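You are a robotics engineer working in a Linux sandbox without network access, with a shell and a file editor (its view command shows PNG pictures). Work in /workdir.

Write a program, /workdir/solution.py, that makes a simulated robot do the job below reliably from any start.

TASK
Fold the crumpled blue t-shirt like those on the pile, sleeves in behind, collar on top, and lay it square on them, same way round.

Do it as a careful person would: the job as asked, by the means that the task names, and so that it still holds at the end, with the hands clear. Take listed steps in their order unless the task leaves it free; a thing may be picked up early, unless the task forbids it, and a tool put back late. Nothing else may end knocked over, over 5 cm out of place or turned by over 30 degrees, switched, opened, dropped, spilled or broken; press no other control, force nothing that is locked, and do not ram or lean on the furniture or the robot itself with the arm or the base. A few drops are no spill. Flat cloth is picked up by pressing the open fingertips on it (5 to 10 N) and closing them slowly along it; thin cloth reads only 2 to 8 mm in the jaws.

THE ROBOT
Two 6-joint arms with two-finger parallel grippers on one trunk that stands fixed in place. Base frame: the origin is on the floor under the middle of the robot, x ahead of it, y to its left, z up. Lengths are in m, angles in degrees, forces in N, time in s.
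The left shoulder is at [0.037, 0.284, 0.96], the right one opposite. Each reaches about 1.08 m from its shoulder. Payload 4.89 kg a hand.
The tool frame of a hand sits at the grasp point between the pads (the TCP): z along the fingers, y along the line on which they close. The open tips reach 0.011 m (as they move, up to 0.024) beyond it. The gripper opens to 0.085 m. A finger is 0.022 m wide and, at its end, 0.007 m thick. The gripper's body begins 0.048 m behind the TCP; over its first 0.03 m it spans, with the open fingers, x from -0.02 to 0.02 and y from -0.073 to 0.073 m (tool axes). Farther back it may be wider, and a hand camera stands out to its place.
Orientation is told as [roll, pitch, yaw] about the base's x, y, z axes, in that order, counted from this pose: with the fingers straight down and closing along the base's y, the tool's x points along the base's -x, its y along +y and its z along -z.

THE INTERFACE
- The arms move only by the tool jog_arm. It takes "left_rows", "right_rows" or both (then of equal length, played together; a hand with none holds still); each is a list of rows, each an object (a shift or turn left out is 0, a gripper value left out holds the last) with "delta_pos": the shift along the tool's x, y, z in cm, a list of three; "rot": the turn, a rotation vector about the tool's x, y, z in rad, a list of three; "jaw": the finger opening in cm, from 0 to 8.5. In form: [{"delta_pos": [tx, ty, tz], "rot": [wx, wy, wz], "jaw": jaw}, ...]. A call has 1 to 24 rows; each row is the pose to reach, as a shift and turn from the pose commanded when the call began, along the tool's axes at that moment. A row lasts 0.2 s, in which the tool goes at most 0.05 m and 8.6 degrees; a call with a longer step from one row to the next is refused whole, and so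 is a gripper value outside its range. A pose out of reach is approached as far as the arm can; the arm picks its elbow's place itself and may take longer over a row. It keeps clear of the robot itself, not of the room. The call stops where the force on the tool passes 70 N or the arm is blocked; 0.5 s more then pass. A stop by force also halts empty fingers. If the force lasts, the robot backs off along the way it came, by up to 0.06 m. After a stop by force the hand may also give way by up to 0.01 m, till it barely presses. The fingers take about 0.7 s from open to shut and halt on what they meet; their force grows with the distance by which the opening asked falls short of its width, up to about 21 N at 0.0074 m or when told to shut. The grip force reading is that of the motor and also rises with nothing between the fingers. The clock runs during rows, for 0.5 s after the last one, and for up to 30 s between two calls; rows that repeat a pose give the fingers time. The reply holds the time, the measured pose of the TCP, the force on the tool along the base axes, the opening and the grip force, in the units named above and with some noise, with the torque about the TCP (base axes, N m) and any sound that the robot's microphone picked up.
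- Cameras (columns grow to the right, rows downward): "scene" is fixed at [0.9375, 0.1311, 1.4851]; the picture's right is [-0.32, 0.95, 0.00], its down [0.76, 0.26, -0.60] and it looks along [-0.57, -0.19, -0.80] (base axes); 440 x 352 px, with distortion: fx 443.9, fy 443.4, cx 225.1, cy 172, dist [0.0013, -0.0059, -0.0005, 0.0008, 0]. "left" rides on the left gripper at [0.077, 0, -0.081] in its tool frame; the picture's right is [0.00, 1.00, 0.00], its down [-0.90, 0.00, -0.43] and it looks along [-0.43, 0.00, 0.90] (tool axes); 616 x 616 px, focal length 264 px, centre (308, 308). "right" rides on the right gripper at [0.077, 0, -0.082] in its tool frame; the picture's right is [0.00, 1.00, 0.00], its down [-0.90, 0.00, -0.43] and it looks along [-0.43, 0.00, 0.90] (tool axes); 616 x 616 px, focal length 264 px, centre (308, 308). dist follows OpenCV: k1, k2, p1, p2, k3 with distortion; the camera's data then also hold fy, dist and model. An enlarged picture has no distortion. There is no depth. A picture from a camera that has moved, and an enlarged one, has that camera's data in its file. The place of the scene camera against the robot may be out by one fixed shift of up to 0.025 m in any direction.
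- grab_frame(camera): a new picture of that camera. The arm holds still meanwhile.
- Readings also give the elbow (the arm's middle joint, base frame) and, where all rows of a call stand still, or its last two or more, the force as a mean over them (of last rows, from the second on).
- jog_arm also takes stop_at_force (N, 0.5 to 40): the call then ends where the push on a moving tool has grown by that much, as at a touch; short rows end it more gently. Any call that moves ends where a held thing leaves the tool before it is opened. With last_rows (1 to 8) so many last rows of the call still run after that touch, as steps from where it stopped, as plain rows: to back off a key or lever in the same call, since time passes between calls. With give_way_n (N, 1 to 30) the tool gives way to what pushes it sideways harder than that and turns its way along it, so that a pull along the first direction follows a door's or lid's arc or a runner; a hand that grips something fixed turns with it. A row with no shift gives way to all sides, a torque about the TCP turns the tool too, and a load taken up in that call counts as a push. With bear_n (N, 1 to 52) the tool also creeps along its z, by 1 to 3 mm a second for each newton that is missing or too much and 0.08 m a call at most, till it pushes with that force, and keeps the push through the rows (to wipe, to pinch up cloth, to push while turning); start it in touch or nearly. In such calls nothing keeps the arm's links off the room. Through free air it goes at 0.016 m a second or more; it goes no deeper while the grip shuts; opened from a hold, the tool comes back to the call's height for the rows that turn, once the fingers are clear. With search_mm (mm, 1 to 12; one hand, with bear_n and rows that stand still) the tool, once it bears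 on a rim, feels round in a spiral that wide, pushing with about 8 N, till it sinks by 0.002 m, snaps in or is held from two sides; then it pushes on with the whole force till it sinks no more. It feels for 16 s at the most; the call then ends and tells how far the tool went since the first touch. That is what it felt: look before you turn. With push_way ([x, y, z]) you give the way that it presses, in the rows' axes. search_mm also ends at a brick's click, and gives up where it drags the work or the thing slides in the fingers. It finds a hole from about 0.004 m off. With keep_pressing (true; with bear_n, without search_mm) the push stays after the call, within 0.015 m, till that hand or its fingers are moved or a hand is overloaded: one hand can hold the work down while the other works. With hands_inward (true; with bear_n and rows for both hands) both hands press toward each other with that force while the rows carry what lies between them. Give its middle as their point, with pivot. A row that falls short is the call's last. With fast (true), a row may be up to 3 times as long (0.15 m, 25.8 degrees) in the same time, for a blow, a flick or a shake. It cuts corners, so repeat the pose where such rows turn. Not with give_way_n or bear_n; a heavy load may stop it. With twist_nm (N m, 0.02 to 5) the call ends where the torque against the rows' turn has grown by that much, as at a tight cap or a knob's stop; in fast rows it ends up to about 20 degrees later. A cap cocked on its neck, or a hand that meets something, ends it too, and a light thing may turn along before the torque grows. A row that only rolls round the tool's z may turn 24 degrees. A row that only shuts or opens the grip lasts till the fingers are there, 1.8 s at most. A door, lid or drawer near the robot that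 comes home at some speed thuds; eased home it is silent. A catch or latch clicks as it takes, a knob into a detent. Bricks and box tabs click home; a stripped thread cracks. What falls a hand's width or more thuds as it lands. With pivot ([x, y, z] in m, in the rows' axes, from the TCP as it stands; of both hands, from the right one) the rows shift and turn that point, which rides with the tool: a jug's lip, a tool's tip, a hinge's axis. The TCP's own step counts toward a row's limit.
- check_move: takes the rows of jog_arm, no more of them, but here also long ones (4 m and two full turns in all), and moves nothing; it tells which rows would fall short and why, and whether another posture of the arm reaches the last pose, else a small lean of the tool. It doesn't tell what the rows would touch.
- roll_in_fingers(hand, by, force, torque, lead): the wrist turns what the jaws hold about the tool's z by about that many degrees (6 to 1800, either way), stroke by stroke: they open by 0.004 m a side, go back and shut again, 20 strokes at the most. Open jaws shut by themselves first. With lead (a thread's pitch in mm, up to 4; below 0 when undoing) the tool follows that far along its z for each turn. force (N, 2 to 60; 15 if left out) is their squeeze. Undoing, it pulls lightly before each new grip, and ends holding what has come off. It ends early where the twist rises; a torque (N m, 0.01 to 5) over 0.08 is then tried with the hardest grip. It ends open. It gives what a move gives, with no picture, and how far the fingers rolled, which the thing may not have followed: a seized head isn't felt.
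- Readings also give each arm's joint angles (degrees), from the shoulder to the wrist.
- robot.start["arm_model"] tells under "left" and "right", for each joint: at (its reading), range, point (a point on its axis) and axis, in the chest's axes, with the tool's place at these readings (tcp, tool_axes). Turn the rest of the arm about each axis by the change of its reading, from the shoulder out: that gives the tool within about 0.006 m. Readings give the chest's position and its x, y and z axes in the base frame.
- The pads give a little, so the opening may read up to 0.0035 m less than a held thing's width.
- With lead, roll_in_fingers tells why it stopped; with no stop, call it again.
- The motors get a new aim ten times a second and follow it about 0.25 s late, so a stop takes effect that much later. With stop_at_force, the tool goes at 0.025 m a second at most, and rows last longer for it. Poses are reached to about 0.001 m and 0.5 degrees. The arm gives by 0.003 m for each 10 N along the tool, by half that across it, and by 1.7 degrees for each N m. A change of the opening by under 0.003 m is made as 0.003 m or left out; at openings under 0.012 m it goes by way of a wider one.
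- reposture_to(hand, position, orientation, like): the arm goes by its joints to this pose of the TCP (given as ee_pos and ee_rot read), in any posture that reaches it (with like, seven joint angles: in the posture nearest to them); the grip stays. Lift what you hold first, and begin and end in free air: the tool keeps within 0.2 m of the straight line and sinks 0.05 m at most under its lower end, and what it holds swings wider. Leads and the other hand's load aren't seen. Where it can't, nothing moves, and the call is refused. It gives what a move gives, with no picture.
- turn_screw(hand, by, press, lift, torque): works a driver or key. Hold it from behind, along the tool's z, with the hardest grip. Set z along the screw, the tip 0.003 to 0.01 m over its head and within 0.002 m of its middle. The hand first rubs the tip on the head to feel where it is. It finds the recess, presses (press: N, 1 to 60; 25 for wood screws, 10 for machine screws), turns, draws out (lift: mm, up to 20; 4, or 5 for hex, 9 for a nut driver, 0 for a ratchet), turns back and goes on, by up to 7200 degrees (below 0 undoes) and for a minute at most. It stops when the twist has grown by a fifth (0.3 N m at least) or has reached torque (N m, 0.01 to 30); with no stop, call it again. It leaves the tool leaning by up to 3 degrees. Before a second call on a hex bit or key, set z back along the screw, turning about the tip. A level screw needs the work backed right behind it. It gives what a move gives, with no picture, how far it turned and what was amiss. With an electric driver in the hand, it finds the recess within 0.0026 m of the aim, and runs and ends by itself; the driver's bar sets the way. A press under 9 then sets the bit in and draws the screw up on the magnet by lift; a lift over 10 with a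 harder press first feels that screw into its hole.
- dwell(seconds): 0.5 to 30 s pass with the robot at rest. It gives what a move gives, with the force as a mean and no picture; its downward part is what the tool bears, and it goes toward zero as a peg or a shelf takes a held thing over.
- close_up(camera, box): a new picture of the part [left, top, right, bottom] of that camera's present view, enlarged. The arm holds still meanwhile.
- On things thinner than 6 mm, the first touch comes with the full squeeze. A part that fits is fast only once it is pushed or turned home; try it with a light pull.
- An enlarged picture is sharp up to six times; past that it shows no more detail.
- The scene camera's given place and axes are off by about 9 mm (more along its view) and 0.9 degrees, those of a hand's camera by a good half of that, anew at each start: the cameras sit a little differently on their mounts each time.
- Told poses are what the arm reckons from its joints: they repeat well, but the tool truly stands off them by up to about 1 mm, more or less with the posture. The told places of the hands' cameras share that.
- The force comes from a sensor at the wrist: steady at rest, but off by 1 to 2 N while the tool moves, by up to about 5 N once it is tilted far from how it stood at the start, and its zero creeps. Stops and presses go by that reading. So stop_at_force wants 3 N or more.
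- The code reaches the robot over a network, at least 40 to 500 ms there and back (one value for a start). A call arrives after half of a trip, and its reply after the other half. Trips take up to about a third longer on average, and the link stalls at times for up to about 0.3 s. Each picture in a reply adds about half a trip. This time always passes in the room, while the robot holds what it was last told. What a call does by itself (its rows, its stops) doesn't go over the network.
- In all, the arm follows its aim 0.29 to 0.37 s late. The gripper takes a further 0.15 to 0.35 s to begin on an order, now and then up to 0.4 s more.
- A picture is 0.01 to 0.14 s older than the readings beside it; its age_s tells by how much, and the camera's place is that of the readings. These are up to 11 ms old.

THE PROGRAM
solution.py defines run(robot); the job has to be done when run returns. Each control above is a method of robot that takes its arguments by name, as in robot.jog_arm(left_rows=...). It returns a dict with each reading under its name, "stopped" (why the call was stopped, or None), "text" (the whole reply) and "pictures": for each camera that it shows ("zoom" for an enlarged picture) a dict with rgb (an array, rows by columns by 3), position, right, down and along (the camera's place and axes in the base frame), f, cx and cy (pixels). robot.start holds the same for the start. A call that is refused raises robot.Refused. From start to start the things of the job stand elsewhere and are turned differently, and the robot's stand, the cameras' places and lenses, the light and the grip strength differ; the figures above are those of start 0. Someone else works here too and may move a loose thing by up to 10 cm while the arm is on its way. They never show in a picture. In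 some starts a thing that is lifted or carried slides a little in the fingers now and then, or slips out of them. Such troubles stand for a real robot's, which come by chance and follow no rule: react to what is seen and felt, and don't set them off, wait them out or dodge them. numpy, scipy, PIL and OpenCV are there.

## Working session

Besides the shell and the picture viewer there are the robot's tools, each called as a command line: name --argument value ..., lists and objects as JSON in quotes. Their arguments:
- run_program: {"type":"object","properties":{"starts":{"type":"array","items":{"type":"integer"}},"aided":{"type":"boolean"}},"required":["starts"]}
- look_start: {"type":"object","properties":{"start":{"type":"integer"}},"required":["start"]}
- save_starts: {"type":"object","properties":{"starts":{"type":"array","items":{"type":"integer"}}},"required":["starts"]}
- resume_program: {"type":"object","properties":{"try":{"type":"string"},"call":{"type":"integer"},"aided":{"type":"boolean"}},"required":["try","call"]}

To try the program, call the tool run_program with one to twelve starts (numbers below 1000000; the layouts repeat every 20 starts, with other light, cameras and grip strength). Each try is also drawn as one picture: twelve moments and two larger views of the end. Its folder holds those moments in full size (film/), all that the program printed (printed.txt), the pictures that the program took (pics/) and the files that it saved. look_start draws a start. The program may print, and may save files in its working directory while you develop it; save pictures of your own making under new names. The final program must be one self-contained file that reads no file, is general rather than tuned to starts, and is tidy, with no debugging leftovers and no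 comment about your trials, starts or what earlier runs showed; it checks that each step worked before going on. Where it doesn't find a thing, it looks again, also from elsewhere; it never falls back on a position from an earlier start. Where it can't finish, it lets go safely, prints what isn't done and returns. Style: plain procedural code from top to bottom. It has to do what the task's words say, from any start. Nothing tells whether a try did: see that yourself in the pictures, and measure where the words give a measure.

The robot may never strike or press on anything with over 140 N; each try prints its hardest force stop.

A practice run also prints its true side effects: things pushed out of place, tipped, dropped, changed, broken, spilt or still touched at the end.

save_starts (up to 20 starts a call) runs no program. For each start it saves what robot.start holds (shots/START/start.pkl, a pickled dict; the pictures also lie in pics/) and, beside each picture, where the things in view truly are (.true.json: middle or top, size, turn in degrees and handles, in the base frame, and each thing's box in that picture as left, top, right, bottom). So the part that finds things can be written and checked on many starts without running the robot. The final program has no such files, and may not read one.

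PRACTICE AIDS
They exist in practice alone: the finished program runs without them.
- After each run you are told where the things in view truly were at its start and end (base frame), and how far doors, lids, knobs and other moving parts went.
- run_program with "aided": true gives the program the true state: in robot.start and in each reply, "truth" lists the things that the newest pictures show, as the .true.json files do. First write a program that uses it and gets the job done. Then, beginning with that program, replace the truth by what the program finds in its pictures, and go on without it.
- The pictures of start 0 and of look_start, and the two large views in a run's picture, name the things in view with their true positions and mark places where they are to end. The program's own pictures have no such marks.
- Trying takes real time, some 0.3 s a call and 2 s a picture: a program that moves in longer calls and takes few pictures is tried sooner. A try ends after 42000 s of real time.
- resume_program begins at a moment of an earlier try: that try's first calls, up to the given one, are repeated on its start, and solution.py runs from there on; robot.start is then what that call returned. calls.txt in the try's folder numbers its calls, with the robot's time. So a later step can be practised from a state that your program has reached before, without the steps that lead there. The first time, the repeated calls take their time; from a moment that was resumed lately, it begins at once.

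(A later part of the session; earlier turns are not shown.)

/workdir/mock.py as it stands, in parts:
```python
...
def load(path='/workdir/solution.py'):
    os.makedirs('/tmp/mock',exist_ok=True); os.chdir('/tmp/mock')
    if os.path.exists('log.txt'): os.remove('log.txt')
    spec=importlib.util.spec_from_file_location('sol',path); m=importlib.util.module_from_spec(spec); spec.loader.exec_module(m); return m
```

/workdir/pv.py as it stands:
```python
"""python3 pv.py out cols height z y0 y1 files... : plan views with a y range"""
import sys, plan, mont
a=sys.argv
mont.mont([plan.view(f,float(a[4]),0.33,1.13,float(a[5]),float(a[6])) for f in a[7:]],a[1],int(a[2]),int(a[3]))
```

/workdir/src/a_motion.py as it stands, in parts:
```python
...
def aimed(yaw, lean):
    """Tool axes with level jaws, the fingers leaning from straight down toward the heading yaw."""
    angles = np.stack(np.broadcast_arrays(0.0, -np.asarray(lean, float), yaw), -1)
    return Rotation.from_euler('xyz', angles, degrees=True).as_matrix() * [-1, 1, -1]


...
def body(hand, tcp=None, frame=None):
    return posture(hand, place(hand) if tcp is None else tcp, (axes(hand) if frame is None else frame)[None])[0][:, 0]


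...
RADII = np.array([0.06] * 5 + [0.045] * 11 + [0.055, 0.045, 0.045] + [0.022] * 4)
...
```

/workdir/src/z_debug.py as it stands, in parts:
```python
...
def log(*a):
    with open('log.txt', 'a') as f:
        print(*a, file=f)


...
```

run_program --starts '[0,1,2,3,4,5,6,7,8,9,10,11]' --aided true

```text
start 0: the program ran to its end; ended at 53 s after 21 calls; force stops 0; side effects: clean tees was pushed out of place; picture: runs/010_start0/film.png
truly, at the start (base frame, m): blue work t-shirt middle [0.759, -0.069, 0.779], its own corners (two of the hem, then the upper outer ends) [[0.64, -0.013, 0.742], [0.715, -0.046, 0.742], [0.74, -0.135, 0.741], [0.692, 0.059, 0.741]], the middle of its top edge [0.879, -0.091, 0.742], 14% lying open
truly, at the end (base frame, m): blue work t-shirt middle [0.573, 0.148, 0.776], its own corners (two of the hem, then the upper outer ends) [[0.467, 0.253, 0.742], [0.586, 0.063, 0.741], [0.745, 0.092, 0.741], [0.506, 0.126, 0.856]], the middle of its top edge [0.536, 0.251, 0.746], 17% lying open
ERR Failed('the cloth slipped out of the fingers')

start 1: the program ran to its end; ended at 108 s after 45 calls; force stops 0; side effects: clean tees was pushed out of place; picture: runs/010_start1/film.png
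truly, at the start (base frame, m): blue work t-shirt middle [0.759, -0.07, 0.779], its own corners (two of the hem, then the upper outer ends) [[0.64, -0.013, 0.742], [0.715, -0.046, 0.742], [0.74, -0.136, 0.741], [0.692, 0.059, 0.741]], the middle of its top edge [0.879, -0.091, 0.742], 14% lying open
truly, at the end (base frame, m): blue work t-shirt middle [0.725, 0.142, 0.754], its own corners (two of the hem, then the upper outer ends) [[0.441, 0.322, 0.781], [0.432, -0.021, 0.746], [0.92, -0.12, 0.752], [0.846, 0.415, 0.741]], the middle of its top edge [0.953, 0.172, 0.742], 73% lying open
ERR Failed('the shirt lies askew')

start 2: the program ran to its end; ended at 128 s after 50 calls; force stops 1, the hardest at 126 N; side effects: clean tees was pushed out of place; picture: runs/010_start2/film.png
truly, at the start (base frame, m): blue work t-shirt middle [0.759, -0.069, 0.779], its own corners (two of the hem, then the upper outer ends) [[0.64, -0.013, 0.742], [0.715, -0.046, 0.742], [0.74, -0.135, 0.741], [0.692, 0.059, 0.741]], the middle of its top edge [0.879, -0.091, 0.742], 14% lying open
truly, at the end (base frame, m): blue work t-shirt middle [0.7, 0.144, 0.75], its own corners (two of the hem, then the upper outer ends) [[0.441, 0.244, 0.744], [0.378, 0.039, 0.692], [0.871, 0.119, 0.757], [0.855, 0.432, 0.762]], the middle of its top edge [0.976, 0.107, 0.742], 64% lying open; folded work t-shirt middle [0.59, 0.4, 0.769], turned -88.0 degrees; folded work t-shirt middle [0.592, 0.4, 0.749], turned -90.0 degrees
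truly, parts that move: crane pump handle turns from 0 (shut) to 40 (open) degrees: -0 at the start, -0 to -0 on the way, -0 at the end
ERR Failed('the fingers caught no cloth')

start 3: the program ran to its end; ended at 117 s after 44 calls; force stops 0; side effects: clean tees was pushed out of place; picture: runs/010_start3/film.png
truly, at the start (base frame, m): blue work t-shirt middle [0.759, -0.07, 0.779], its own corners (two of the hem, then the upper outer ends) [[0.64, -0.013, 0.742], [0.715, -0.046, 0.742], [0.74, -0.136, 0.741], [0.692, 0.059, 0.741]], the middle of its top edge [0.879, -0.091, 0.742], 14% lying open
truly, at the end (base frame, m): blue work t-shirt middle [0.727, 0.127, 0.753], its own corners (two of the hem, then the upper outer ends) [[0.456, 0.357, 0.781], [0.446, -0.042, 0.768], [0.883, -0.154, 0.768], [0.895, 0.431, 0.755]], the middle of its top edge [0.97, 0.111, 0.742], 74% lying open
truly, parts that move: crane pump handle turns from 0 (shut) to 40 (open) degrees: -0 at the start, -0 to -0 on the way, -0 at the end
ERR Failed('the shirt lies askew')

start 4: the program ran to its end; ended at 107 s after 44 calls; force stops 0; side effects: clean tees was pushed out of place; picture: runs/010_start4/film.png
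truly, at the start (base frame, m): blue work t-shirt middle [0.759, -0.069, 0.779], its own corners (two of the hem, then the upper outer ends) [[0.64, -0.013, 0.742], [0.715, -0.046, 0.742], [0.74, -0.135, 0.741], [0.692, 0.059, 0.741]], the middle of its top edge [0.879, -0.091, 0.742], 14% lying open; folded work t-shirt middle [0.697, 0.54, 0.769], turned -93.0 degrees; folded work t-shirt middle [0.689, 0.538, 0.749], turned -95.0 degrees
truly, at the end (base frame, m): blue work t-shirt middle [0.774, 0.443, 0.781], its own corners (two of the hem, then the upper outer ends) [[0.548, 0.411, 0.789], [0.465, 0.392, 0.782], [0.848, 0.566, 0.741], [0.939, 0.473, 0.742]], the middle of its top edge [1.008, 0.488, 0.763], 25% lying open
truly, parts that move: crane pump handle turns from 0 (shut) to 40 (open) degrees: -0 at the start, -0 to -0 on the way, -0 at the end
ERR Failed('the print does not show')

start 5: the program ran to its end; ended at 123 s after 50 calls; force stops 0; side effects: clean tees was pushed out of place; picture: runs/010_start5/film.png
truly, at the start (base frame, m): blue work t-shirt middle [0.759, -0.07, 0.779], its own corners (two of the hem, then the upper outer ends) [[0.64, -0.013, 0.742], [0.715, -0.046, 0.742], [0.74, -0.136, 0.741], [0.692, 0.059, 0.741]], the middle of its top edge [0.879, -0.091, 0.742], 14% lying open
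truly, at the end (base frame, m): blue work t-shirt middle [0.705, 0.142, 0.756], its own corners (two of the hem, then the upper outer ends) [[0.471, 0.245, 0.774], [0.399, 0.01, 0.715], [0.909, -0.127, 0.754], [0.821, 0.42, 0.754]], the middle of its top edge [0.958, 0.188, 0.742], 70% lying open
truly, parts that move: crane pump handle turns from 0 (shut) to 40 (open) degrees: -0 at the start, -0 to -0 on the way, -0 at the end
ERR Failed('the shirt lies askew')

start 6: the program ran to its end; ended at 109 s after 45 calls; force stops 0; side effects: clean tees was pushed out of place; picture: runs/010_start6/film.png
truly, at the start (base frame, m): blue work t-shirt middle [0.759, -0.069, 0.779], its own corners (two of the hem, then the upper outer ends) [[0.64, -0.013, 0.742], [0.715, -0.046, 0.742], [0.74, -0.135, 0.741], [0.692, 0.059, 0.741]], the middle of its top edge [0.879, -0.091, 0.742], 14% lying open
truly, at the end (base frame, m): blue work t-shirt middle [0.7, 0.427, 0.784], its own corners (two of the hem, then the upper outer ends) [[0.729, 0.364, 0.821], [0.397, 0.365, 0.72], [0.783, 0.547, 0.741], [0.876, 0.479, 0.745]], the middle of its top edge [0.903, 0.508, 0.75], 27% lying open
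truly, parts that move: crane pump handle turns from 0 (shut) to 40 (open) degrees: -0 at the start, -0 to -0 on the way, -0 at the end
ERR Failed('the print does not show')

start 7: the program ran to its end; ended at 126 s after 50 calls; force stops 1, the hardest at 127 N; side effects: clean tees was pushed out of place; picture: runs/010_start7/film.png
truly, at the start (base frame, m): blue work t-shirt middle [0.759, -0.069, 0.779], its own corners (two of the hem, then the upper outer ends) [[0.64, -0.013, 0.742], [0.715, -0.046, 0.742], [0.74, -0.135, 0.741], [0.692, 0.059, 0.741]], the middle of its top edge [0.879, -0.091, 0.742], 14% lying open
truly, at the end (base frame, m): blue work t-shirt middle [0.748, 0.112, 0.755], its own corners (two of the hem, then the upper outer ends) [[0.532, 0.217, 0.742], [0.496, 0.004, 0.742], [0.939, -0.134, 0.748], [0.814, 0.382, 0.749]], the middle of its top edge [0.97, 0.14, 0.742], 62% lying open; folded work t-shirt middle [0.598, 0.406, 0.769], turned -88.0 degrees; folded work t-shirt middle [0.6, 0.406, 0.749], turned -90.0 degrees
truly, parts that move: crane pump handle turns from 0 (shut) to 40 (open) degrees: -0 at the start, -0 to -0 on the way, -0 at the end
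ERR Failed('the fingers caught no cloth')

start 8: the program ran to its end; ended at 108 s after 45 calls; force stops 0; side effects: clean tees was pushed out of place; picture: runs/010_start8/film.png
truly, at the start (base frame, m): blue work t-shirt middle [0.759, -0.07, 0.779], its own corners (two of the hem, then the upper outer ends) [[0.64, -0.013, 0.742], [0.715, -0.046, 0.742], [0.74, -0.136, 0.741], [0.692, 0.059, 0.741]], the middle of its top edge [0.879, -0.091, 0.742], 14% lying open
truly, at the end (base frame, m): blue work t-shirt middle [0.722, 0.121, 0.75], its own corners (two of the hem, then the upper outer ends) [[0.435, 0.194, 0.742], [0.405, 0.017, 0.687], [0.874, 0.078, 0.752], [0.856, 0.393, 0.742]], the middle of its top edge [0.985, 0.054, 0.742], 63% lying open
ERR Failed('the shirt lies askew')

start 9: the program ran to its end; ended at 118 s after 45 calls; force stops 0; side effects: clean tees was pushed out of place; picture: runs/010_start9/film.png
truly, at the start (base frame, m): blue work t-shirt middle [0.759, -0.07, 0.779], its own corners (two of the hem, then the upper outer ends) [[0.64, -0.013, 0.742], [0.715, -0.046, 0.742], [0.74, -0.136, 0.741], [0.692, 0.059, 0.741]], the middle of its top edge [0.879, -0.091, 0.742], 14% lying open
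truly, at the end (base frame, m): blue work t-shirt middle [0.819, 0.388, 0.779], its own corners (two of the hem, then the upper outer ends) [[0.494, 0.309, 0.784], [0.675, 0.304, 0.795], [1.054, 0.346, 0.756], [0.894, 0.47, 0.751]], the middle of its top edge [1.033, 0.415, 0.744], 24% lying open
ERR Failed('the print does not show')

start 10: the program ran to its end; ended at 116 s after 49 calls; force stops 1, the hardest at 106 N; side effects: clean tees was pushed out of place; picture: runs/010_start10/film.png
truly, at the start (base frame, m): blue work t-shirt middle [0.759, -0.069, 0.779], its own corners (two of the hem, then the upper outer ends) [[0.64, -0.013, 0.742], [0.715, -0.046, 0.742], [0.74, -0.135, 0.741], [0.692, 0.059, 0.741]], the middle of its top edge [0.879, -0.091, 0.742], 14% lying open
truly, at the end (base frame, m): blue work t-shirt middle [0.678, 0.14, 0.754], its own corners (two of the hem, then the upper outer ends) [[0.408, 0.181, 0.746], [0.385, 0.029, 0.673], [0.858, 0.107, 0.768], [0.813, 0.442, 0.756]], the middle of its top edge [0.898, 0.124, 0.742], 51% lying open; folded work t-shirt middle [0.599, 0.401, 0.769], turned -88.0 degrees; folded work t-shirt middle [0.6, 0.401, 0.749], turned -90.0 degrees
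truly, parts that move: crane pump handle turns from 0 (shut) to 40 (open) degrees: -0 at the start, -0 to -0 on the way, -0 at the end
ERR Failed('the fingers caught no cloth')

start 11: the program ran to its end; ended at 110 s after 45 calls; force stops 0; side effects: clean tees was pushed out of place; picture: runs/010_start11/film.png
truly, at the start (base frame, m): blue work t-shirt middle [0.759, -0.069, 0.779], its own corners (two of the hem, then the upper outer ends) [[0.64, -0.013, 0.742], [0.715, -0.046, 0.742], [0.74, -0.135, 0.741], [0.692, 0.059, 0.741]], the middle of its top edge [0.879, -0.091, 0.742], 14% lying open
truly, at the end (base frame, m): blue work t-shirt middle [0.655, 0.116, 0.754], its own corners (two of the hem, then the upper outer ends) [[0.394, 0.131, 0.725], [0.385, 0.063, 0.714], [0.834, -0.077, 0.758], [0.793, 0.439, 0.768]], the middle of its top edge [0.9, 0.201, 0.742], 57% lying open
truly, parts that move: crane pump handle turns from 0 (shut) to 40 (open) degrees: -0 at the start, -0 to -0 on the way, -0 at the end
ERR Failed('the shirt lies askew')
```

```bash
cd /workdir; for s in 1 2 3 4 5 6 7 8 9 10 11; do echo "s$s $(grep -E '^== (span|shoulder|front)|stopped' runs/010_start$s/log.txt | cut -c1-120 | sed 's/== //; s/[(){}]//g' | tr '\n' ';')"; done; grep -B7 -A2 "stopped" runs/010_start2/log.txt | grep -v "^     T" | cut -c1-220 | tail -8; grep -E "pile|push" runs/010_start[125]/log.txt | cut -c6-; python3 pv.py v/a.jpg 4 440 0.746 -0.24 0.6 $(for s in 1 2 3 4 5 6 7 8 9 10 11; do ls runs/010_start$s/pics/*_left.png | tail -1; done)
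```

```text
s1 span 0.661 l3:0.039 r1:0.030;shoulder [ 0.686 -0.061] 37.2 0.0067;span 0.574 l2:0.043 r1:0.045;front [0.584 0.413] 82.0 'width': 0.139, 'height': 0.046, 'skew': -0.022 collar [-0.041  0.031] 67.6 0.02;
s2 span 0.755 l3:0.020 r1:0.042;shoulder [ 0.631 -0.061] 44.4 0.0041;span 0.612 l2:0.161 r1:0.046;front [0.496 0.402] 2.5 'width': 0.158, 'height': 0.13, 'skew': 0.007 collar [ 0.014 -0.031] 5.7 0.0116;  !! stopped: stopped in row 14 right hand: the force on the tool passed its limit at 126 N the readings are from aft;
s3 span 0.779 l3:0.037 r1:0.029;shoulder [ 0.641 -0.078] 46.8 0.0041;span 0.565 l2:0.030 r1:0.032;front [0.571 0.406] 83.0 'width': 0.14, 'height': 0.057, 'skew': -0.021 collar [-0.04   0.031] 68.6 0.02;
s4 span 0.735 l3:0.035 r1:0.063;shoulder [ 0.65  -0.061] 42.6 0.0046;span 0.607 l2:0.147 r1:0.072;
s5 span 0.751 l3:0.027 r1:0.051;shoulder [ 0.63  -0.065] 42.6 0.0036;span 0.564 l2:0.036 r1:0.072;front [0.523 0.417] 82.5 'width': 0.141, 'height': 0.055, 'skew': 0.046 collar [-0.04   0.031] 68.1 0.02;
s6 span 0.716 l3:0.029 r1:0.055;shoulder [ 0.644 -0.069] 41.4 0.0026;span 0.608 l2:0.159 r1:0.057;
s7 span 0.76 l3:0.042 r1:0.186;shoulder [ 0.659 -0.029] 63.6 0.0084;span 0.597 l2:0.036 r1:0.157;front [0.491 0.4  ] 3.5 'width': 0.16, 'height': 0.126, 'skew': 0.006 collar [ 0.005 -0.023] 4.3 0.0124;  !! stopped: stopped in row 15 right hand: the force on the tool passed its limit at 127 N the readings are from aft;
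s8 span 0.755 l3:0.030 r1:0.060;shoulder [ 0.6   -0.046] 39.6 0.0064;span 0.63 l2:0.167 r1:0.078;front [0.515 0.423] 82.0 'width': 0.139, 'height': 0.047, 'skew': 0.046 collar [-0.041  0.031] 67.6 0.02;
s9 span 0.779 l3:0.034 r1:0.052;shoulder [ 0.611 -0.1  ] 41.4 0.0041;span 0.577 l2:0.028 r1:0.053;
s10 span 0.729 l3:0.035 r1:0.040;shoulder [ 0.612 -0.079] 43.2 0.0033;span 0.562 l2:0.138 r1:0.041;front [0.493 0.403] 3.0 'width': 0.162, 'height': 0.13, 'skew': 0.007 collar [ 0.019 -0.034] -0.6 0.016;  !! stopped: stopped in row 15 right hand: the force on the tool passed its limit at 106 N the readings are from aft;
s11 span 0.722 l3:0.035 r1:0.068;shoulder [ 0.64  -0.044] 52.2 0.0067;span 0.5 l2:0.108 r1:0.092;front [0.51  0.423] 82.0 'width': 0.141, 'height': 0.049, 'skew': 0.045 collar [-0.041  0.031] 67.6 0.02;
#44 t=115.6 w=1497 l:[0.719, 0.1427, 1.2485] a(-90,0) F[-0.3, 1.1, -0.6] w84.8 g0.0 r:[0.2897, -0.1585, 1.0802] a(30,10) F[-0.1, -0.5, 0.2] w24.7 g0.1 
== picture 45
== front [0.496 0.402] 2.5 {'width': (0.158), 'height': (0.13), 'skew': (0.007)} collar [ 0.014 -0.031] 5.7 0.0116
#46 t=120.4 w=1505 l:[0.3999, 0.5821, 0.8026] a(-90,1) F[-0.1, 0.4, 0.1] w35.6 g0.2 r:[0.4082, 0.4142, 0.8034] a(90,11) F[-1.1, -1.0, 0.0] w34.8 g0.1 
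  !! stops so far 1, the hardest at 126 N
  !! stopped: stopped in row 14 (right hand): the force on the tool passed its limit at 126 N (the readings are from after the stop); the commanded pose is now the measured one
#47 t=123.4 w=1511 l:[0.4, 0.5886, 0.7634] a(-90,0) F[-0.6, -0.1, 1.2] w35.6 g0.1 r:[0.4088, 0.4149, 0.8027] a(90,11) F[-0.7, -1.0, 0.2] w34.8 g0.2 
010_start1/log.txt:== pile [(([0.697, 0.589]), (10.2), (0.0038))]
010_start1/log.txt:== push 1 -0.165 -5.3 [280.   0.] 0.029
010_start1/log.txt:== push 0 -0.113 -3.6 [365.   0.] 0.029
010_start1/log.txt:== pile [(([0.602, 0.413]), (1.4), (0.0038))]
010_start2/log.txt:== pile [(([0.697, 0.589]), (-1.7), (0.0034))]
010_start2/log.txt:== push 1 -0.187 1.8 [268.   0.] 0.029
010_start2/log.txt:== push 0 -0.088 0.8 [360.   0.] 0.029
010_start2/log.txt:== pile [(([0.599, 0.401]), (1.9), (0.0035))]
010_start5/log.txt:== pile [(([0.69 , 0.603]), (15.0), (0.0033))]
010_start5/log.txt:== push 1 -0.17 -7.9 [285.   0.] 0.029
010_start5/log.txt:== push 0 -0.119 -5.3 [367.   0.] 0.029
010_start5/log.txt:== pile [(([0.592, 0.428]), (2.0), (0.003))]
010_start5/log.txt:== push 1 -0.023 -0.6 [272.   0.] 0.029
010_start5/log.txt:== push 0 0.015 -0.4 [1. 0.] 0.023
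010_start5/log.txt:== pile [(([0.612, 0.406]), (2.6), (0.003))]
```

View /workdir/v/a.jpg

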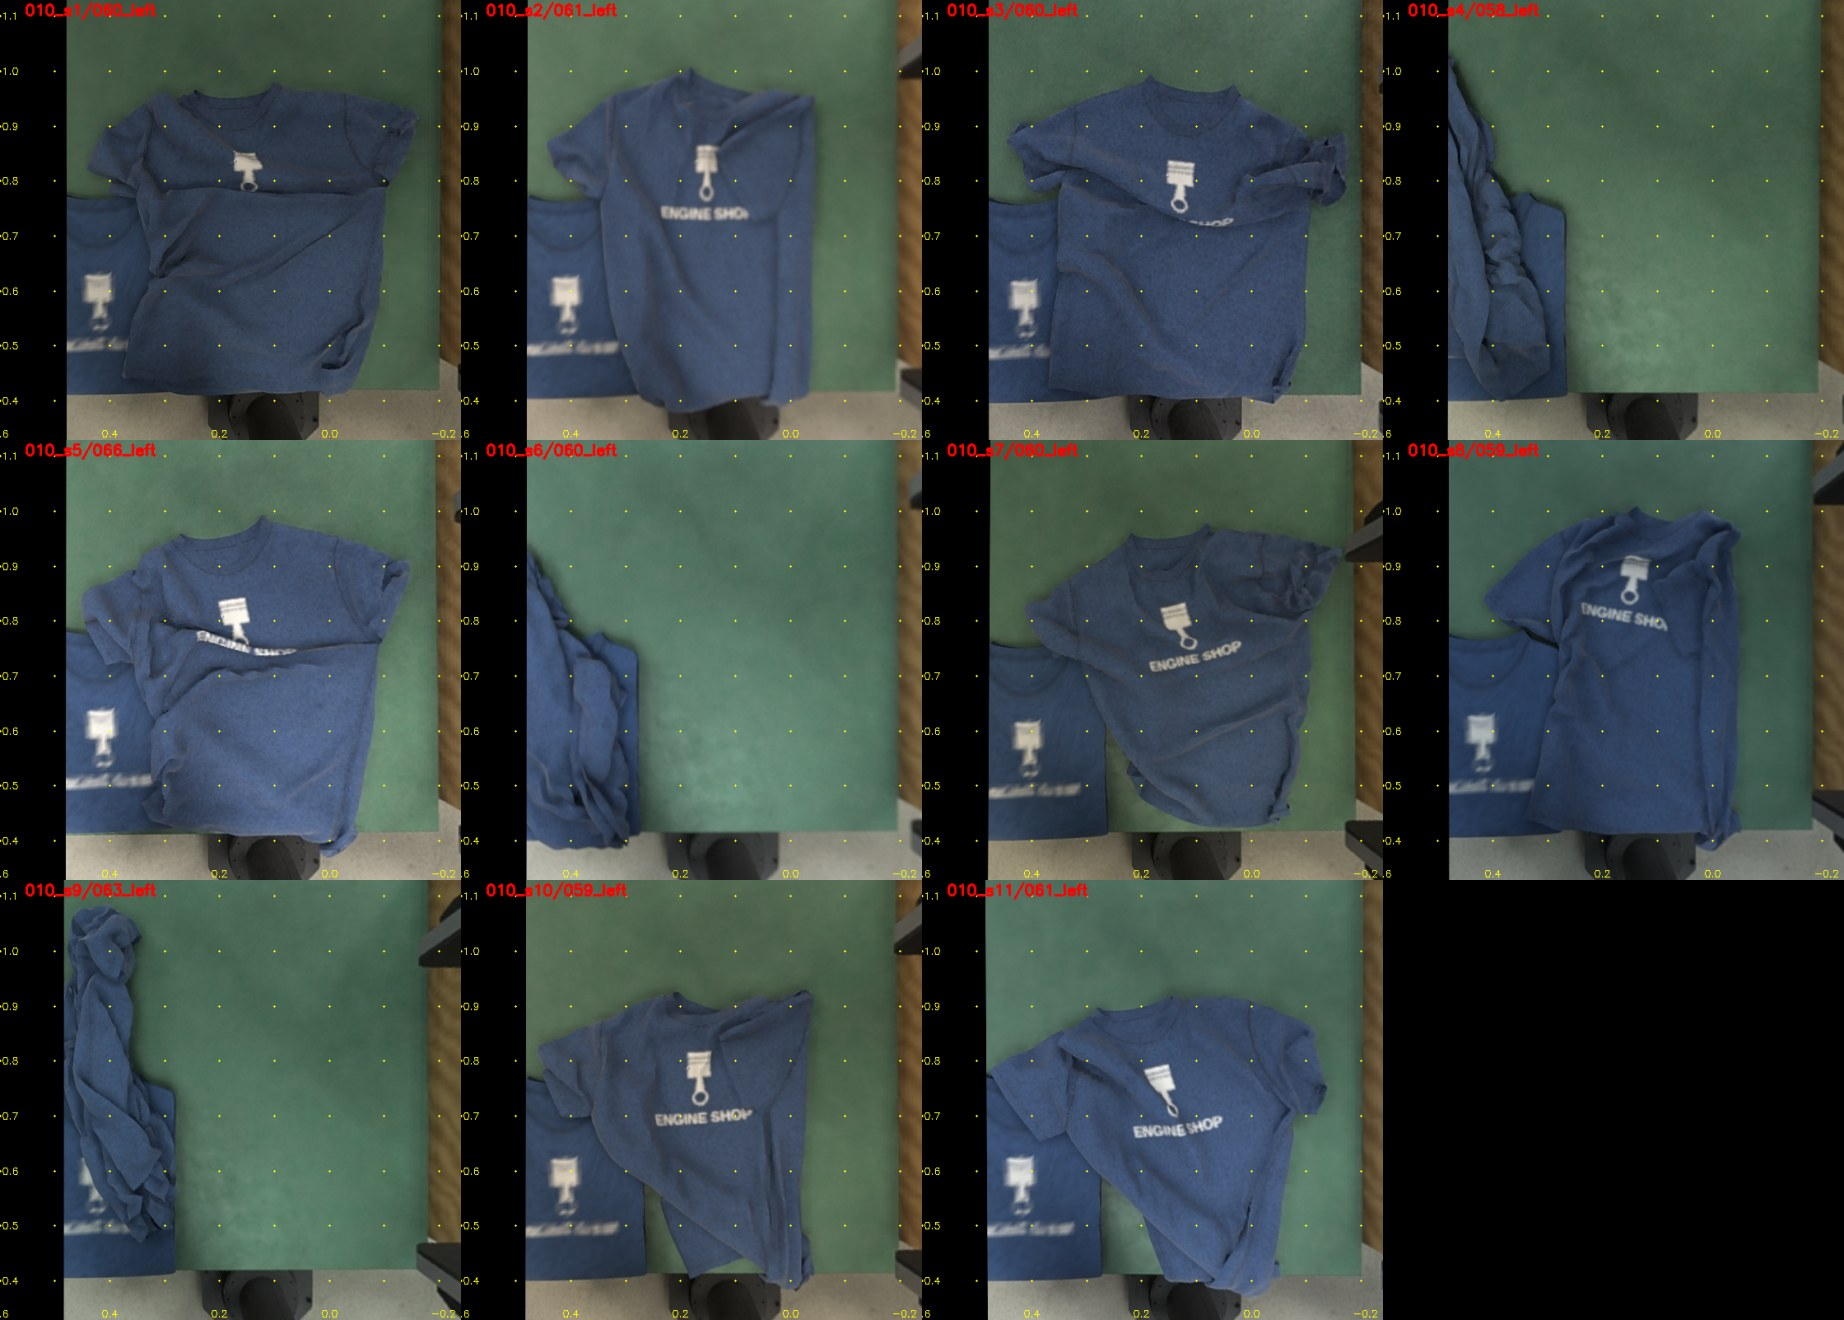

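```bash
cd /workdir && for s in 4 9; do grep -A8 "span 0.[56]" runs/010_start$s/log.txt | grep -v "^     T" | cut -c1-200 | tail -6; done; grep -n "jog_arm" runs/010_start4/calls.txt | tail -8 | cut -c1-200; ls runs/010_start4
```

```text
== span 0.607 l2:0.147 r1:0.072
#38 t=96.2 w=1300 l:[0.9862, 0.5398, 1.3297] a(-40,80) F[0.8, 2.6, 1.6] w2.9 g26.6 r:[0.4288, 0.348, 1.2512] a(60,40) F[4.2, -0.3, -1.0] w6.1 g3.3 
#39 t=97.4 w=1317 l:[0.9858, 0.5327, 1.3223] a(-40,81) F[0.0, 3.0, 1.3] w2.9 g27.0 r:[0.4204, 0.3298, 1.2228] a(60,40) F[4.7, 0.1, -1.0] w6.1 g2.9 
  !! left hand out of reach, approached as far as the arm can row 1 (row 1: the arm would meet the other arm; short by 0.037 m and 6.0 degrees)
#40 t=99.5 w=1348 l:[0.9854, 0.5331, 1.3227] a(-40,81) F[2.0, 2.7, 2.3] w25.0 g0.0 r:[0.4194, 0.3307, 1.2233] a(60,40) F[2.9, -0.1, -0.9] w25.0 g0.2 
#41 t=100.8 w=1352 l:[0.9547, 0.5592, 1.3886] a(-40,81) F[1.8, 3.0, 1.9] w25.0 g0.1 r:[0.4066, 0.3081, 1.3139] a(60,40) F[2.8, -0.6, -0.5] w25.0 g0.2 
== span 0.577 l2:0.028 r1:0.053
#39 t=106.3 w=1322 l:[0.9765, 0.541, 1.39] a(-30,90) F[-4.3, -0.2, -1.6] w3.2 g29.2 r:[0.4626, 0.3501, 1.2526] a(60,50) F[1.4, 1.2, -0.2] w2.6 g28.9 
#40 t=108.6 w=1357 l:[0.9569, 0.4407, 1.2982] a(-40,99) F[-4.7, 0.1, -1.3] w3.2 g29.0 r:[0.4232, 0.2939, 1.1722] a(63,50) F[1.9, 0.6, -0.2] w2.6 g28.7 
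  !! left hand out of reach, approached as far as the arm can row 4 (row 4: the arm would meet the other arm; short by 0.015 m and 7.0 degrees)
#41 t=110.2 w=1383 l:[0.9575, 0.4416, 1.298] a(-40,99) F[-2.1, 0.4, -0.2] w25.3 g0.1 r:[0.4231, 0.294, 1.1723] a(63,50) F[-1.1, 0.0, -0.2] w25.3 g0.0 
#42 t=111.7 w=1397 l:[0.9265, 0.4678, 1.3518] a(-40,99) F[-1.9, -0.1, -0.2] w25.3 g0.0 r:[0.4095, 0.2664, 1.2585] a(63,50) F[-1.0, 0.3, -1.1] w25.3 g0.1 
36:36 84.2 s jog_arm
37:37 91.9 s jog_arm
38:38 96.2 s jog_arm
39:39 97.4 s jog_arm
40:40 99.5 s jog_arm
41:41 100.8 s jog_arm
42:42 103.9 s jog_arm
43:43 107.3 s jog_arm
calls.txt
film
film.png
log.txt
pics
printed.txt
solution.py
```

```bash
cd /workdir && grep -h -B2 "would meet\|out of reach" runs/0*/log.txt | grep -v "^     T\|^--" | cut -c1-190 | tail -12; cat > t6.py <<'EOF'
import mock,numpy as np,kin,re,glob
m=mock.load()
rows=[]
for f in sorted(glob.glob('/workdir/runs/0[01][078]_*/log.txt')):
    L=open(f).read().split('\n')
    for i,l in enumerate(L):
        q=re.match(r'#(\d+) .* l:(\[.*?\]) a(\(.*?\)).* r:(\[.*?\]) a(\(.*?\))',l)
        if q:
            bad=any('meet' in x for x in L[i+1:i+3] if not x.startswith('#'))
            pl,al,pr,ar=[np.array(eval(q[k]),float) for k in (2,3,4,5)]
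            A,B=m.body('left',pl,m.aimed(*al)),m.body('right',pr,m.aimed(*ar))
            D=np.linalg.norm(A[:,None]-B[None],axis=2)-m.RADII[:,None]-m.RADII[None]
            rows.append((round(D.min(),3),bad,tuple(map(int,np.unravel_index(D.argmin(),D.shape))),f.split('/')[3],q[1]))
rows.sort()
print([r for r in rows if r[1]]); print([(float(r[0]),r[2]) for r in rows if not r[1]][:24])
EOF
python3 -W ignore t6.py
```

```text
#6 t=13.2 w=18 l:[0.7187, 0.472, 1.384] a(-105,-23) F[-1.1, -0.1, -0.1] w85.1 g0.0 r:[0.2798, -0.1998, 1.1004] a(20,-0) F[-0.7, 0.2, -0.1] w85.1 g0.0 
  !! left hand out of reach, approached as far as the arm can row 6 (row 6: joint 3 at its end (1 is at the shoulder); short by 0.009 m and 14.0 degrees)
#8 t=16.2 w=23 l:[0.8055, 0.6479, 1.3527] a(-108,-36) F[-1.0, 0.1, -0.1] w85.1 g0.0 r:[0.2799, -0.1998, 1.1004] a(20,-0) F[-0.6, 0.2, -0.5] w85.1 g0.1 
  !! left hand out of reach, approached as far as the arm can row 4 (row 4: joint 3 at its end (1 is at the shoulder); short by 0.008 m and 1.0 degrees)
#10 t=19.4 w=29 l:[0.7281, 0.3131, 1.3515] a(-107,-26) F[-1.0, -0.1, 0.4] w85.1 g0.2 r:[0.2797, -0.2003, 1.1008] a(20,-0) F[-0.2, 0.1, -0.6] w85.1 g0.1 
  !! left hand out of reach, approached as far as the arm can row 5 (row 5: joint 3 at its end (1 is at the shoulder); short by 0.009 m and 3.0 degrees)
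#39 t=97.4 w=1317 l:[0.9858, 0.5327, 1.3223] a(-40,81) F[0.0, 3.0, 1.3] w2.9 g27.0 r:[0.4204, 0.3298, 1.2228] a(60,40) F[4.7, 0.1, -1.0] w6.1 g2.9 
  !! left hand out of reach, approached as far as the arm can row 1 (row 1: the arm would meet the other arm; short by 0.037 m and 6.0 degrees)
#40 t=99.8 w=1422 l:[0.9858, 0.5349, 1.3247] a(-40,81) F[-6.9, 0.0, -1.0] w2.3 g42.0 r:[0.4174, 0.3317, 1.2231] a(57,40) F[5.7, -1.3, 1.5] w4.0 g42.2 
  !! left hand out of reach, approached as far as the arm can row 1 (row 1: the arm would meet the other arm; short by 0.04 m and 6.0 degrees)
#40 t=108.6 w=1357 l:[0.9569, 0.4407, 1.2982] a(-40,99) F[-4.7, 0.1, -1.3] w3.2 g29.0 r:[0.4232, 0.2939, 1.1722] a(63,50) F[1.9, 0.6, -0.2] w2.6 g28.7 
  !! left hand out of reach, approached as far as the arm can row 4 (row 4: the arm would meet the other arm; short by 0.015 m and 7.0 degrees)
[(np.float64(0.042), True, (2, 22), '010_start4', '39'), (np.float64(0.043), True, (2, 22), '010_start6', '40'), (np.float64(0.049), True, (2, 22), '010_start9', '40'), (np.float64(0.218), True, (0, 16), '007_start5', '13')]
[(0.032, (2, 22)), (0.034, (2, 22)), (0.035, (2, 22)), (0.035, (2, 22)), (0.037, (2, 22)), (0.04, (2, 20)), (0.041, (2, 22)), (0.042, (2, 20)), (0.043, (2, 22)), (0.044, (2, 22)), (0.044, (2, 22)), (0.045, (2, 22)), (0.046, (2, 22)), (0.049, (0, 16)), (0.05, (2, 22)), (0.052, (15, 16)), (0.052, (15, 16)), (0.053, (2, 20)), (0.053, (15, 16)), (0.054, (2, 20)), (0.054, (2, 22)), (0.054, (15, 16)), (0.055, (15, 16)), (0.056, (0, 16))]
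```

```bash
cd /workdir && ls && wc -l src/*.py && cat src/a_motion.py
```

```text
base.py
build.sh
exp.py
fling2d.py
kin.py
marks.sh
mock.py
mont.py
pair.py
pics
plan.py
pv.py
runs
shots
solution.py
src
start0
t1.py
t2.py
t3.py
t4.out
t4.py
t5.py
t6.py
tl.py
util.py
v
  242 src/a_motion.py
  139 src/b_vision.py
  110 src/c_exp.py
  296 src/c_steps.py
  298 src/c_steps_008.py
   20 src/d_exp.py
   47 src/e_push.py
   51 src/z_debug.py
 1203 total
import numpy as np
import cv2
from scipy import ndimage
from scipy.spatial.transform import Rotation

UP = np.array([0.0, 0.0, 1.0])
HANDS = ('left', 'right')
TOP, PILE_TOP = 0.74, 0.779                                     # heights of the table and of the pile
TABLE = np.array([0.41, -0.2, 0.70]), np.array([1.21, 1.0, TOP])
PANEL = np.array([0.455, -0.25, 0]), np.array([1.23, -0.2, 1.30])
BASES = {'left': np.array([0.06, 0.42, 0.96]), 'right': np.array([0.06, -0.42, 0.96])}
state = {}


class Failed(Exception):
    """A step could not be done."""


def unit(v):
    v = np.asarray(v, float)
    return v / np.linalg.norm(v, axis=-1, keepdims=True)


def way(degrees):
    return np.array([np.cos(np.radians(degrees)), np.sin(np.radians(degrees))])


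def heading(v):
    return float(np.degrees(np.arctan2(v[1], v[0])))


def wrap(degrees, period=360):
    return (degrees + period / 2) % period - period / 2


# ---------------------------------------------------------------- the arms

def place(hand):
    return np.array(state['reading'][hand + '_ee_pos'], float)


def axes(hand):
    turn = Rotation.from_euler('xyz', state['reading'][hand + '_ee_rot'], degrees=True)
    return turn.as_matrix() * [-1, 1, -1]


def aimed(yaw, lean):
    """Tool axes with level jaws, the fingers leaning from straight down toward the heading yaw."""
    angles = np.stack(np.broadcast_arrays(0.0, -np.asarray(lean, float), yaw), -1)
    return Rotation.from_euler('xyz', angles, degrees=True).as_matrix() * [-1, 1, -1]


def aim_of(hand):
    frame = axes(hand)
    yaw = heading(frame[:2, 1]) - 90
    return wrap(yaw), float(np.degrees(np.arctan2(frame[:2, 2] @ way(yaw), -frame[2, 2])))


def box_gap(points, low, high):
    return np.linalg.norm(np.maximum(np.maximum(low - points, points - high), 0), axis=-1)


def posture(hand, tcp, frames):
    """For each tool frame: balls that cover the arm (see RADII), its room to its own limits, and the wrist's roll."""
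    side = 1 if hand == 'right' else -1
    base = BASES[hand]
    across, closing, fingers = frames[..., 0], frames[..., 1], frames[..., 2]
    wrist = tcp - 0.242 * fingers
    radius = np.linalg.norm((wrist - base)[:, :2], axis=1)
    swing = np.arctan2(wrist[:, 1] - base[1], wrist[:, 0] - base[0])
    swing -= side * np.arcsin(np.minimum(0.134 / radius, 1))
    ahead = np.stack([np.cos(swing), np.sin(swing), 0 * swing], 1)
    inward = side * np.cross(UP, ahead)
    link = np.cross(fingers, side * inward)
    bend = np.linalg.norm(link, axis=1)
    link /= bend[:, None] + 1e-9
    forearm = wrist - 0.1 * link - 0.127 * inward
    out, high = ((forearm - base) * ahead).sum(1), forearm[:, 2] - base[2]
    reach = np.hypot(out, high)
    fold = np.arccos(np.clip((reach ** 2 - 0.425 ** 2 - 0.392 ** 2) / (2 * 0.425 * 0.392), -1, 1))
    rise = np.arctan2(out, high) - np.arctan2(0.392 * np.sin(fold), 0.425 + 0.392 * np.cos(fold))
    elbow = base + 0.425 * (np.sin(rise)[:, None] * ahead + np.cos(rise)[:, None] * UP)
    roll = np.arctan2((link * closing).sum(1), -(link * across).sum(1))
    balls = [base + (elbow - base) * t + 0.138 * inward for t in (0.55, 0.78)]
    balls += [elbow + t * inward for t in (0.165, 0.07, -0.03)]
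    balls += [elbow + (forearm - elbow) * t for t in np.linspace(0.125, 1, 8)]
    balls += [forearm - 0.03 * inward, forearm + 0.06 * inward, wrist - 0.1 * link, wrist, tcp - 0.17 * fingers, tcp - 0.11 * fingers]
    balls += [tcp - 0.06 * fingers + s * closing for s in (-0.04, 0.04)] + [tcp - 0.09 * fingers + 0.075 * across, tcp + 0 * fingers]
    limits = [(0.816 - reach) * 2, (reach - 0.15) / 2, (radius - 0.17) / 2, (bend - 0.3) / 4, (np.radians(168) - abs(roll)) / 4]
    return np.stack(balls), np.min(limits, 0), roll


def body(hand, tcp=None, frame=None):
    return posture(hand, place(hand) if tcp is None else tcp, (axes(hand) if frame is None else frame)[None])[0][:, 0]


def room(hand, tcp, frames, other):
    """How much room (m) the arm has with the tool at tcp, for each tool frame; other is the other arm's body."""
    balls, limits, _ = posture(hand, np.asarray(tcp, float), frames)
    radii = RADII[:, None]
    apart = (balls ** 2).sum(-1)[..., None] + (other ** 2).sum(-1) - 2 * balls @ other.T
    gaps = [limits, ((np.sqrt(np.abs(apart)) - RADII).min(-1) - radii).min(0) - 0.02,
            (box_gap(balls, *PANEL) - radii).min(0),
            (box_gap(balls[5:-4], *STAND) - radii[5:-4]).min(0) - 0.03]
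    for box in (TABLE, state.get('pile_box', TABLE)):
        gaps.append((box_gap(balls[:-1], *box) - radii[:-1]).min(0) + 0.01)
    return np.min(gaps, 0)


RADII = np.array([0.06] * 5 + [0.045] * 11 + [0.055, 0.045, 0.045] + [0.022] * 4)
STAND = np.array([-0.2, -0.6, 0.0]), np.array([0.17, 0.6, 0.8])
YAWS, LEANS = (g.ravel() for g in np.meshgrid(np.arange(-180, 180, 10.0), np.arange(-100, 101, 10.0)))
FRAMES = aimed(YAWS, LEANS)
OTHER = {'left': 'right', 'right': 'left'}


def turning(yaw, lean):
    return (wrap(YAWS[:, None] - yaw) ** 2 + (LEANS[:, None] - lean) ** 2) / 900


def stepping(yaw, lean):
    cost = turning(yaw, lean)
    return (cost + 30 * np.maximum(cost - 1.2, 0)).astype('f4')


STEPPING = stepping(YAWS, LEANS)


def crowding(hand, tcp, other):
    return 40 * np.maximum(0.035 - room(hand, tcp, FRAMES, other), 0) ** 2 / 0.035 ** 2


def plan(hand, points, others, last=None, like=None):
    """The tool's (yaw, lean) at each point: turning little, with room, and ending at last if given."""
    cost, trail, rolled = np.zeros(1), [], posture(hand, place(hand), axes(hand)[None])[2]
    for point, other in zip(points, others):
        roll = posture(hand, point, FRAMES)[2].astype('f4')
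        total = (STEPPING if trail else stepping(*aim_of(hand))) + cost.astype('f4')
        total[np.abs(roll[:, None] - rolled) > 2] += 3000
        trail.append(total.argmin(1))
        cost, rolled = total[np.arange(len(roll)), trail[-1]], roll
        cost = cost + crowding(hand, point, other) + 0.02 * (LEANS / 30) ** 2
        if like is not None:
            cost = cost + 0.3 * turning(*like)[:, 0]
    if last is not None:
        cost = cost + 5000 * turning(*last)[:, 0]
    chosen = [cost.argmin()]
    for back in reversed(trail[1:]):
        chosen.insert(0, back[chosen[0]])
    aims = [(YAWS[k], LEANS[k]) for k in chosen]
    return aims if last is None else aims[:-1] + [last]


def choose_aims(points, ends, like):
    """Plan the aims of one hand, or of both in turn from several first guesses until the arms have room."""
    count, plans = len(next(iter(points.values()))), []
    for first, lean in (('left', 45), ('right', 80), ('left', 10), ('right', 45)) if len(points) == 2 else ((*points, 0),):
        second, aims = OTHER[first], {}
        bodies = {second: [body(second, p, aimed(heading(p - BASES[second]), lean)) for p in points[second]]
                  if second in points else [body(second)] * count}
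        for hand in (first, second, first) if second in points else (first,):
            aims[hand] = plan(hand, points[hand], bodies[OTHER[hand]], ends.get(hand), like.get(hand))
            bodies[hand] = [body(hand, p, aimed(*aim)) for p, aim in zip(points[hand], aims[hand])]
        least = min(room(h, p, aimed(*aim)[None], b)[0] for h in aims for p, aim, b in zip(points[h], aims[h], bodies[OTHER[h]]))
        plans.append((least, aims))
        if least > 0.015:
            break
    least, aims = max(plans, key=lambda p: p[0])
    mark('tight', round(least, 3), len(plans)) if least < 0.01 else None
    return aims


def call(name, **arguments):
    reply = getattr(state['robot'], name)(**arguments)
    state['reading'] = reply
    trace(name, reply)
    if 'left the tool' in (reply['stopped'] or ''):
        raise Failed('the cloth slipped out of the fingers')
    return reply


def play(poses, jaw=None, **options):
    """Run the hands through poses (hand -> list of (position, axes)), one pose a row."""
    count = len(next(iter(poses.values())))
    size = int(np.ceil(count / np.ceil(count / 24)))
    for first in range(0, count, size):
        rows = {}
        for hand, track in poses.items():
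            origin, frame = place(hand), axes(hand)
            rows[hand + '_rows'] = [{'delta_pos': (100 * frame.T @ (p - origin)).tolist(),
                                     'rot': Rotation.from_matrix(frame.T @ f).as_rotvec().tolist()}
                                    for p, f in track[first:first + size]]
            if jaw is not None:
                rows[hand + '_rows'][0]['jaw'] = jaw
        reply = call('jog_arm', **rows, **options)
        if first + size < count and any(np.linalg.norm(place(h) - t[first + size][0]) > 0.0495 * (1 + 2 * ('fast' in options))
                                        for h, t in poses.items()):
            raise Failed('an arm could not follow its path')
        if reply['stopped']:
            break
    return reply


def move(paths, speed=0.24, ends=None, like=None, jaw=None, **options):
    """Move the hands together through their points (hand -> list of positions, equally many)."""
    corners = {h: np.vstack([place(h), np.array(p, float)]) for h, p in paths.items()}
    legs = np.max([np.linalg.norm(np.diff(c, axis=0), axis=1) for c in corners.values()], 0)
    pieces_of = np.ceil(legs / min(0.08, legs.sum() / (9 if ends else 4) + 1e-4) + 1e-6)
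    marks = np.concatenate([[0]] + [i + np.arange(1, n + 1) / n for i, n in enumerate(pieces_of)])
    spots = {h: np.stack([np.interp(marks, np.arange(len(c)), c[:, k]) for k in range(3)], 1) for h, c in corners.items()}
    tracks = {}
    for hand, aims in choose_aims({h: s[1:] for h, s in spots.items()}, ends or {}, like or {}).items():
        aims = np.array([aim_of(hand)] + aims)
        aims[:, 0] = np.unwrap(aims[:, 0], period=360)
        tracks[hand] = np.hstack([spots[hand], aims])
    if speed > 0.25:
        options['fast'] = True
    needs = [np.maximum(np.linalg.norm(np.diff(t[:, :3], axis=0), axis=1) / (0.2 * speed),
                        np.linalg.norm(np.diff(t[:, 3:], axis=0), axis=1) / (14 if speed > 0.25 else 7.5)) for t in tracks.values()]
    clock = np.concatenate([[0], np.cumsum(np.max(needs, 0) + 1e-6)])
    ticks = np.linspace(0, clock[-1], int(np.ceil(clock[-1])) + 1)[1:]
    poses = {}
    for hand, track in tracks.items():
        rows = np.stack([np.interp(ticks, clock, track[:, k]) for k in range(5)], 1)
        poses[hand] = list(zip(rows[:, :3], aimed(rows[:, 3], rows[:, 4])))
    return play(poses, jaw, **options)


def shift(offsets, speed=0.2, jaw=None, **options):
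    """Move the hands straight by their offsets, without turning them."""
    count = max(1, int(np.ceil(max(np.linalg.norm(o) for o in offsets.values()) / (0.2 * speed))))
    return play({h: [(place(h) + np.array(o) * (i + 1) / count, axes(h)) for i in range(count)]
                 for h, o in offsets.items()}, jaw, **options)


def grip(hands, opening):
    return call('jog_arm', **{hand + '_rows': [{'jaw': opening}] for hand in hands})


def holds(hand):
    return state['reading'][hand + '_gripper_width'] > 0.001
```

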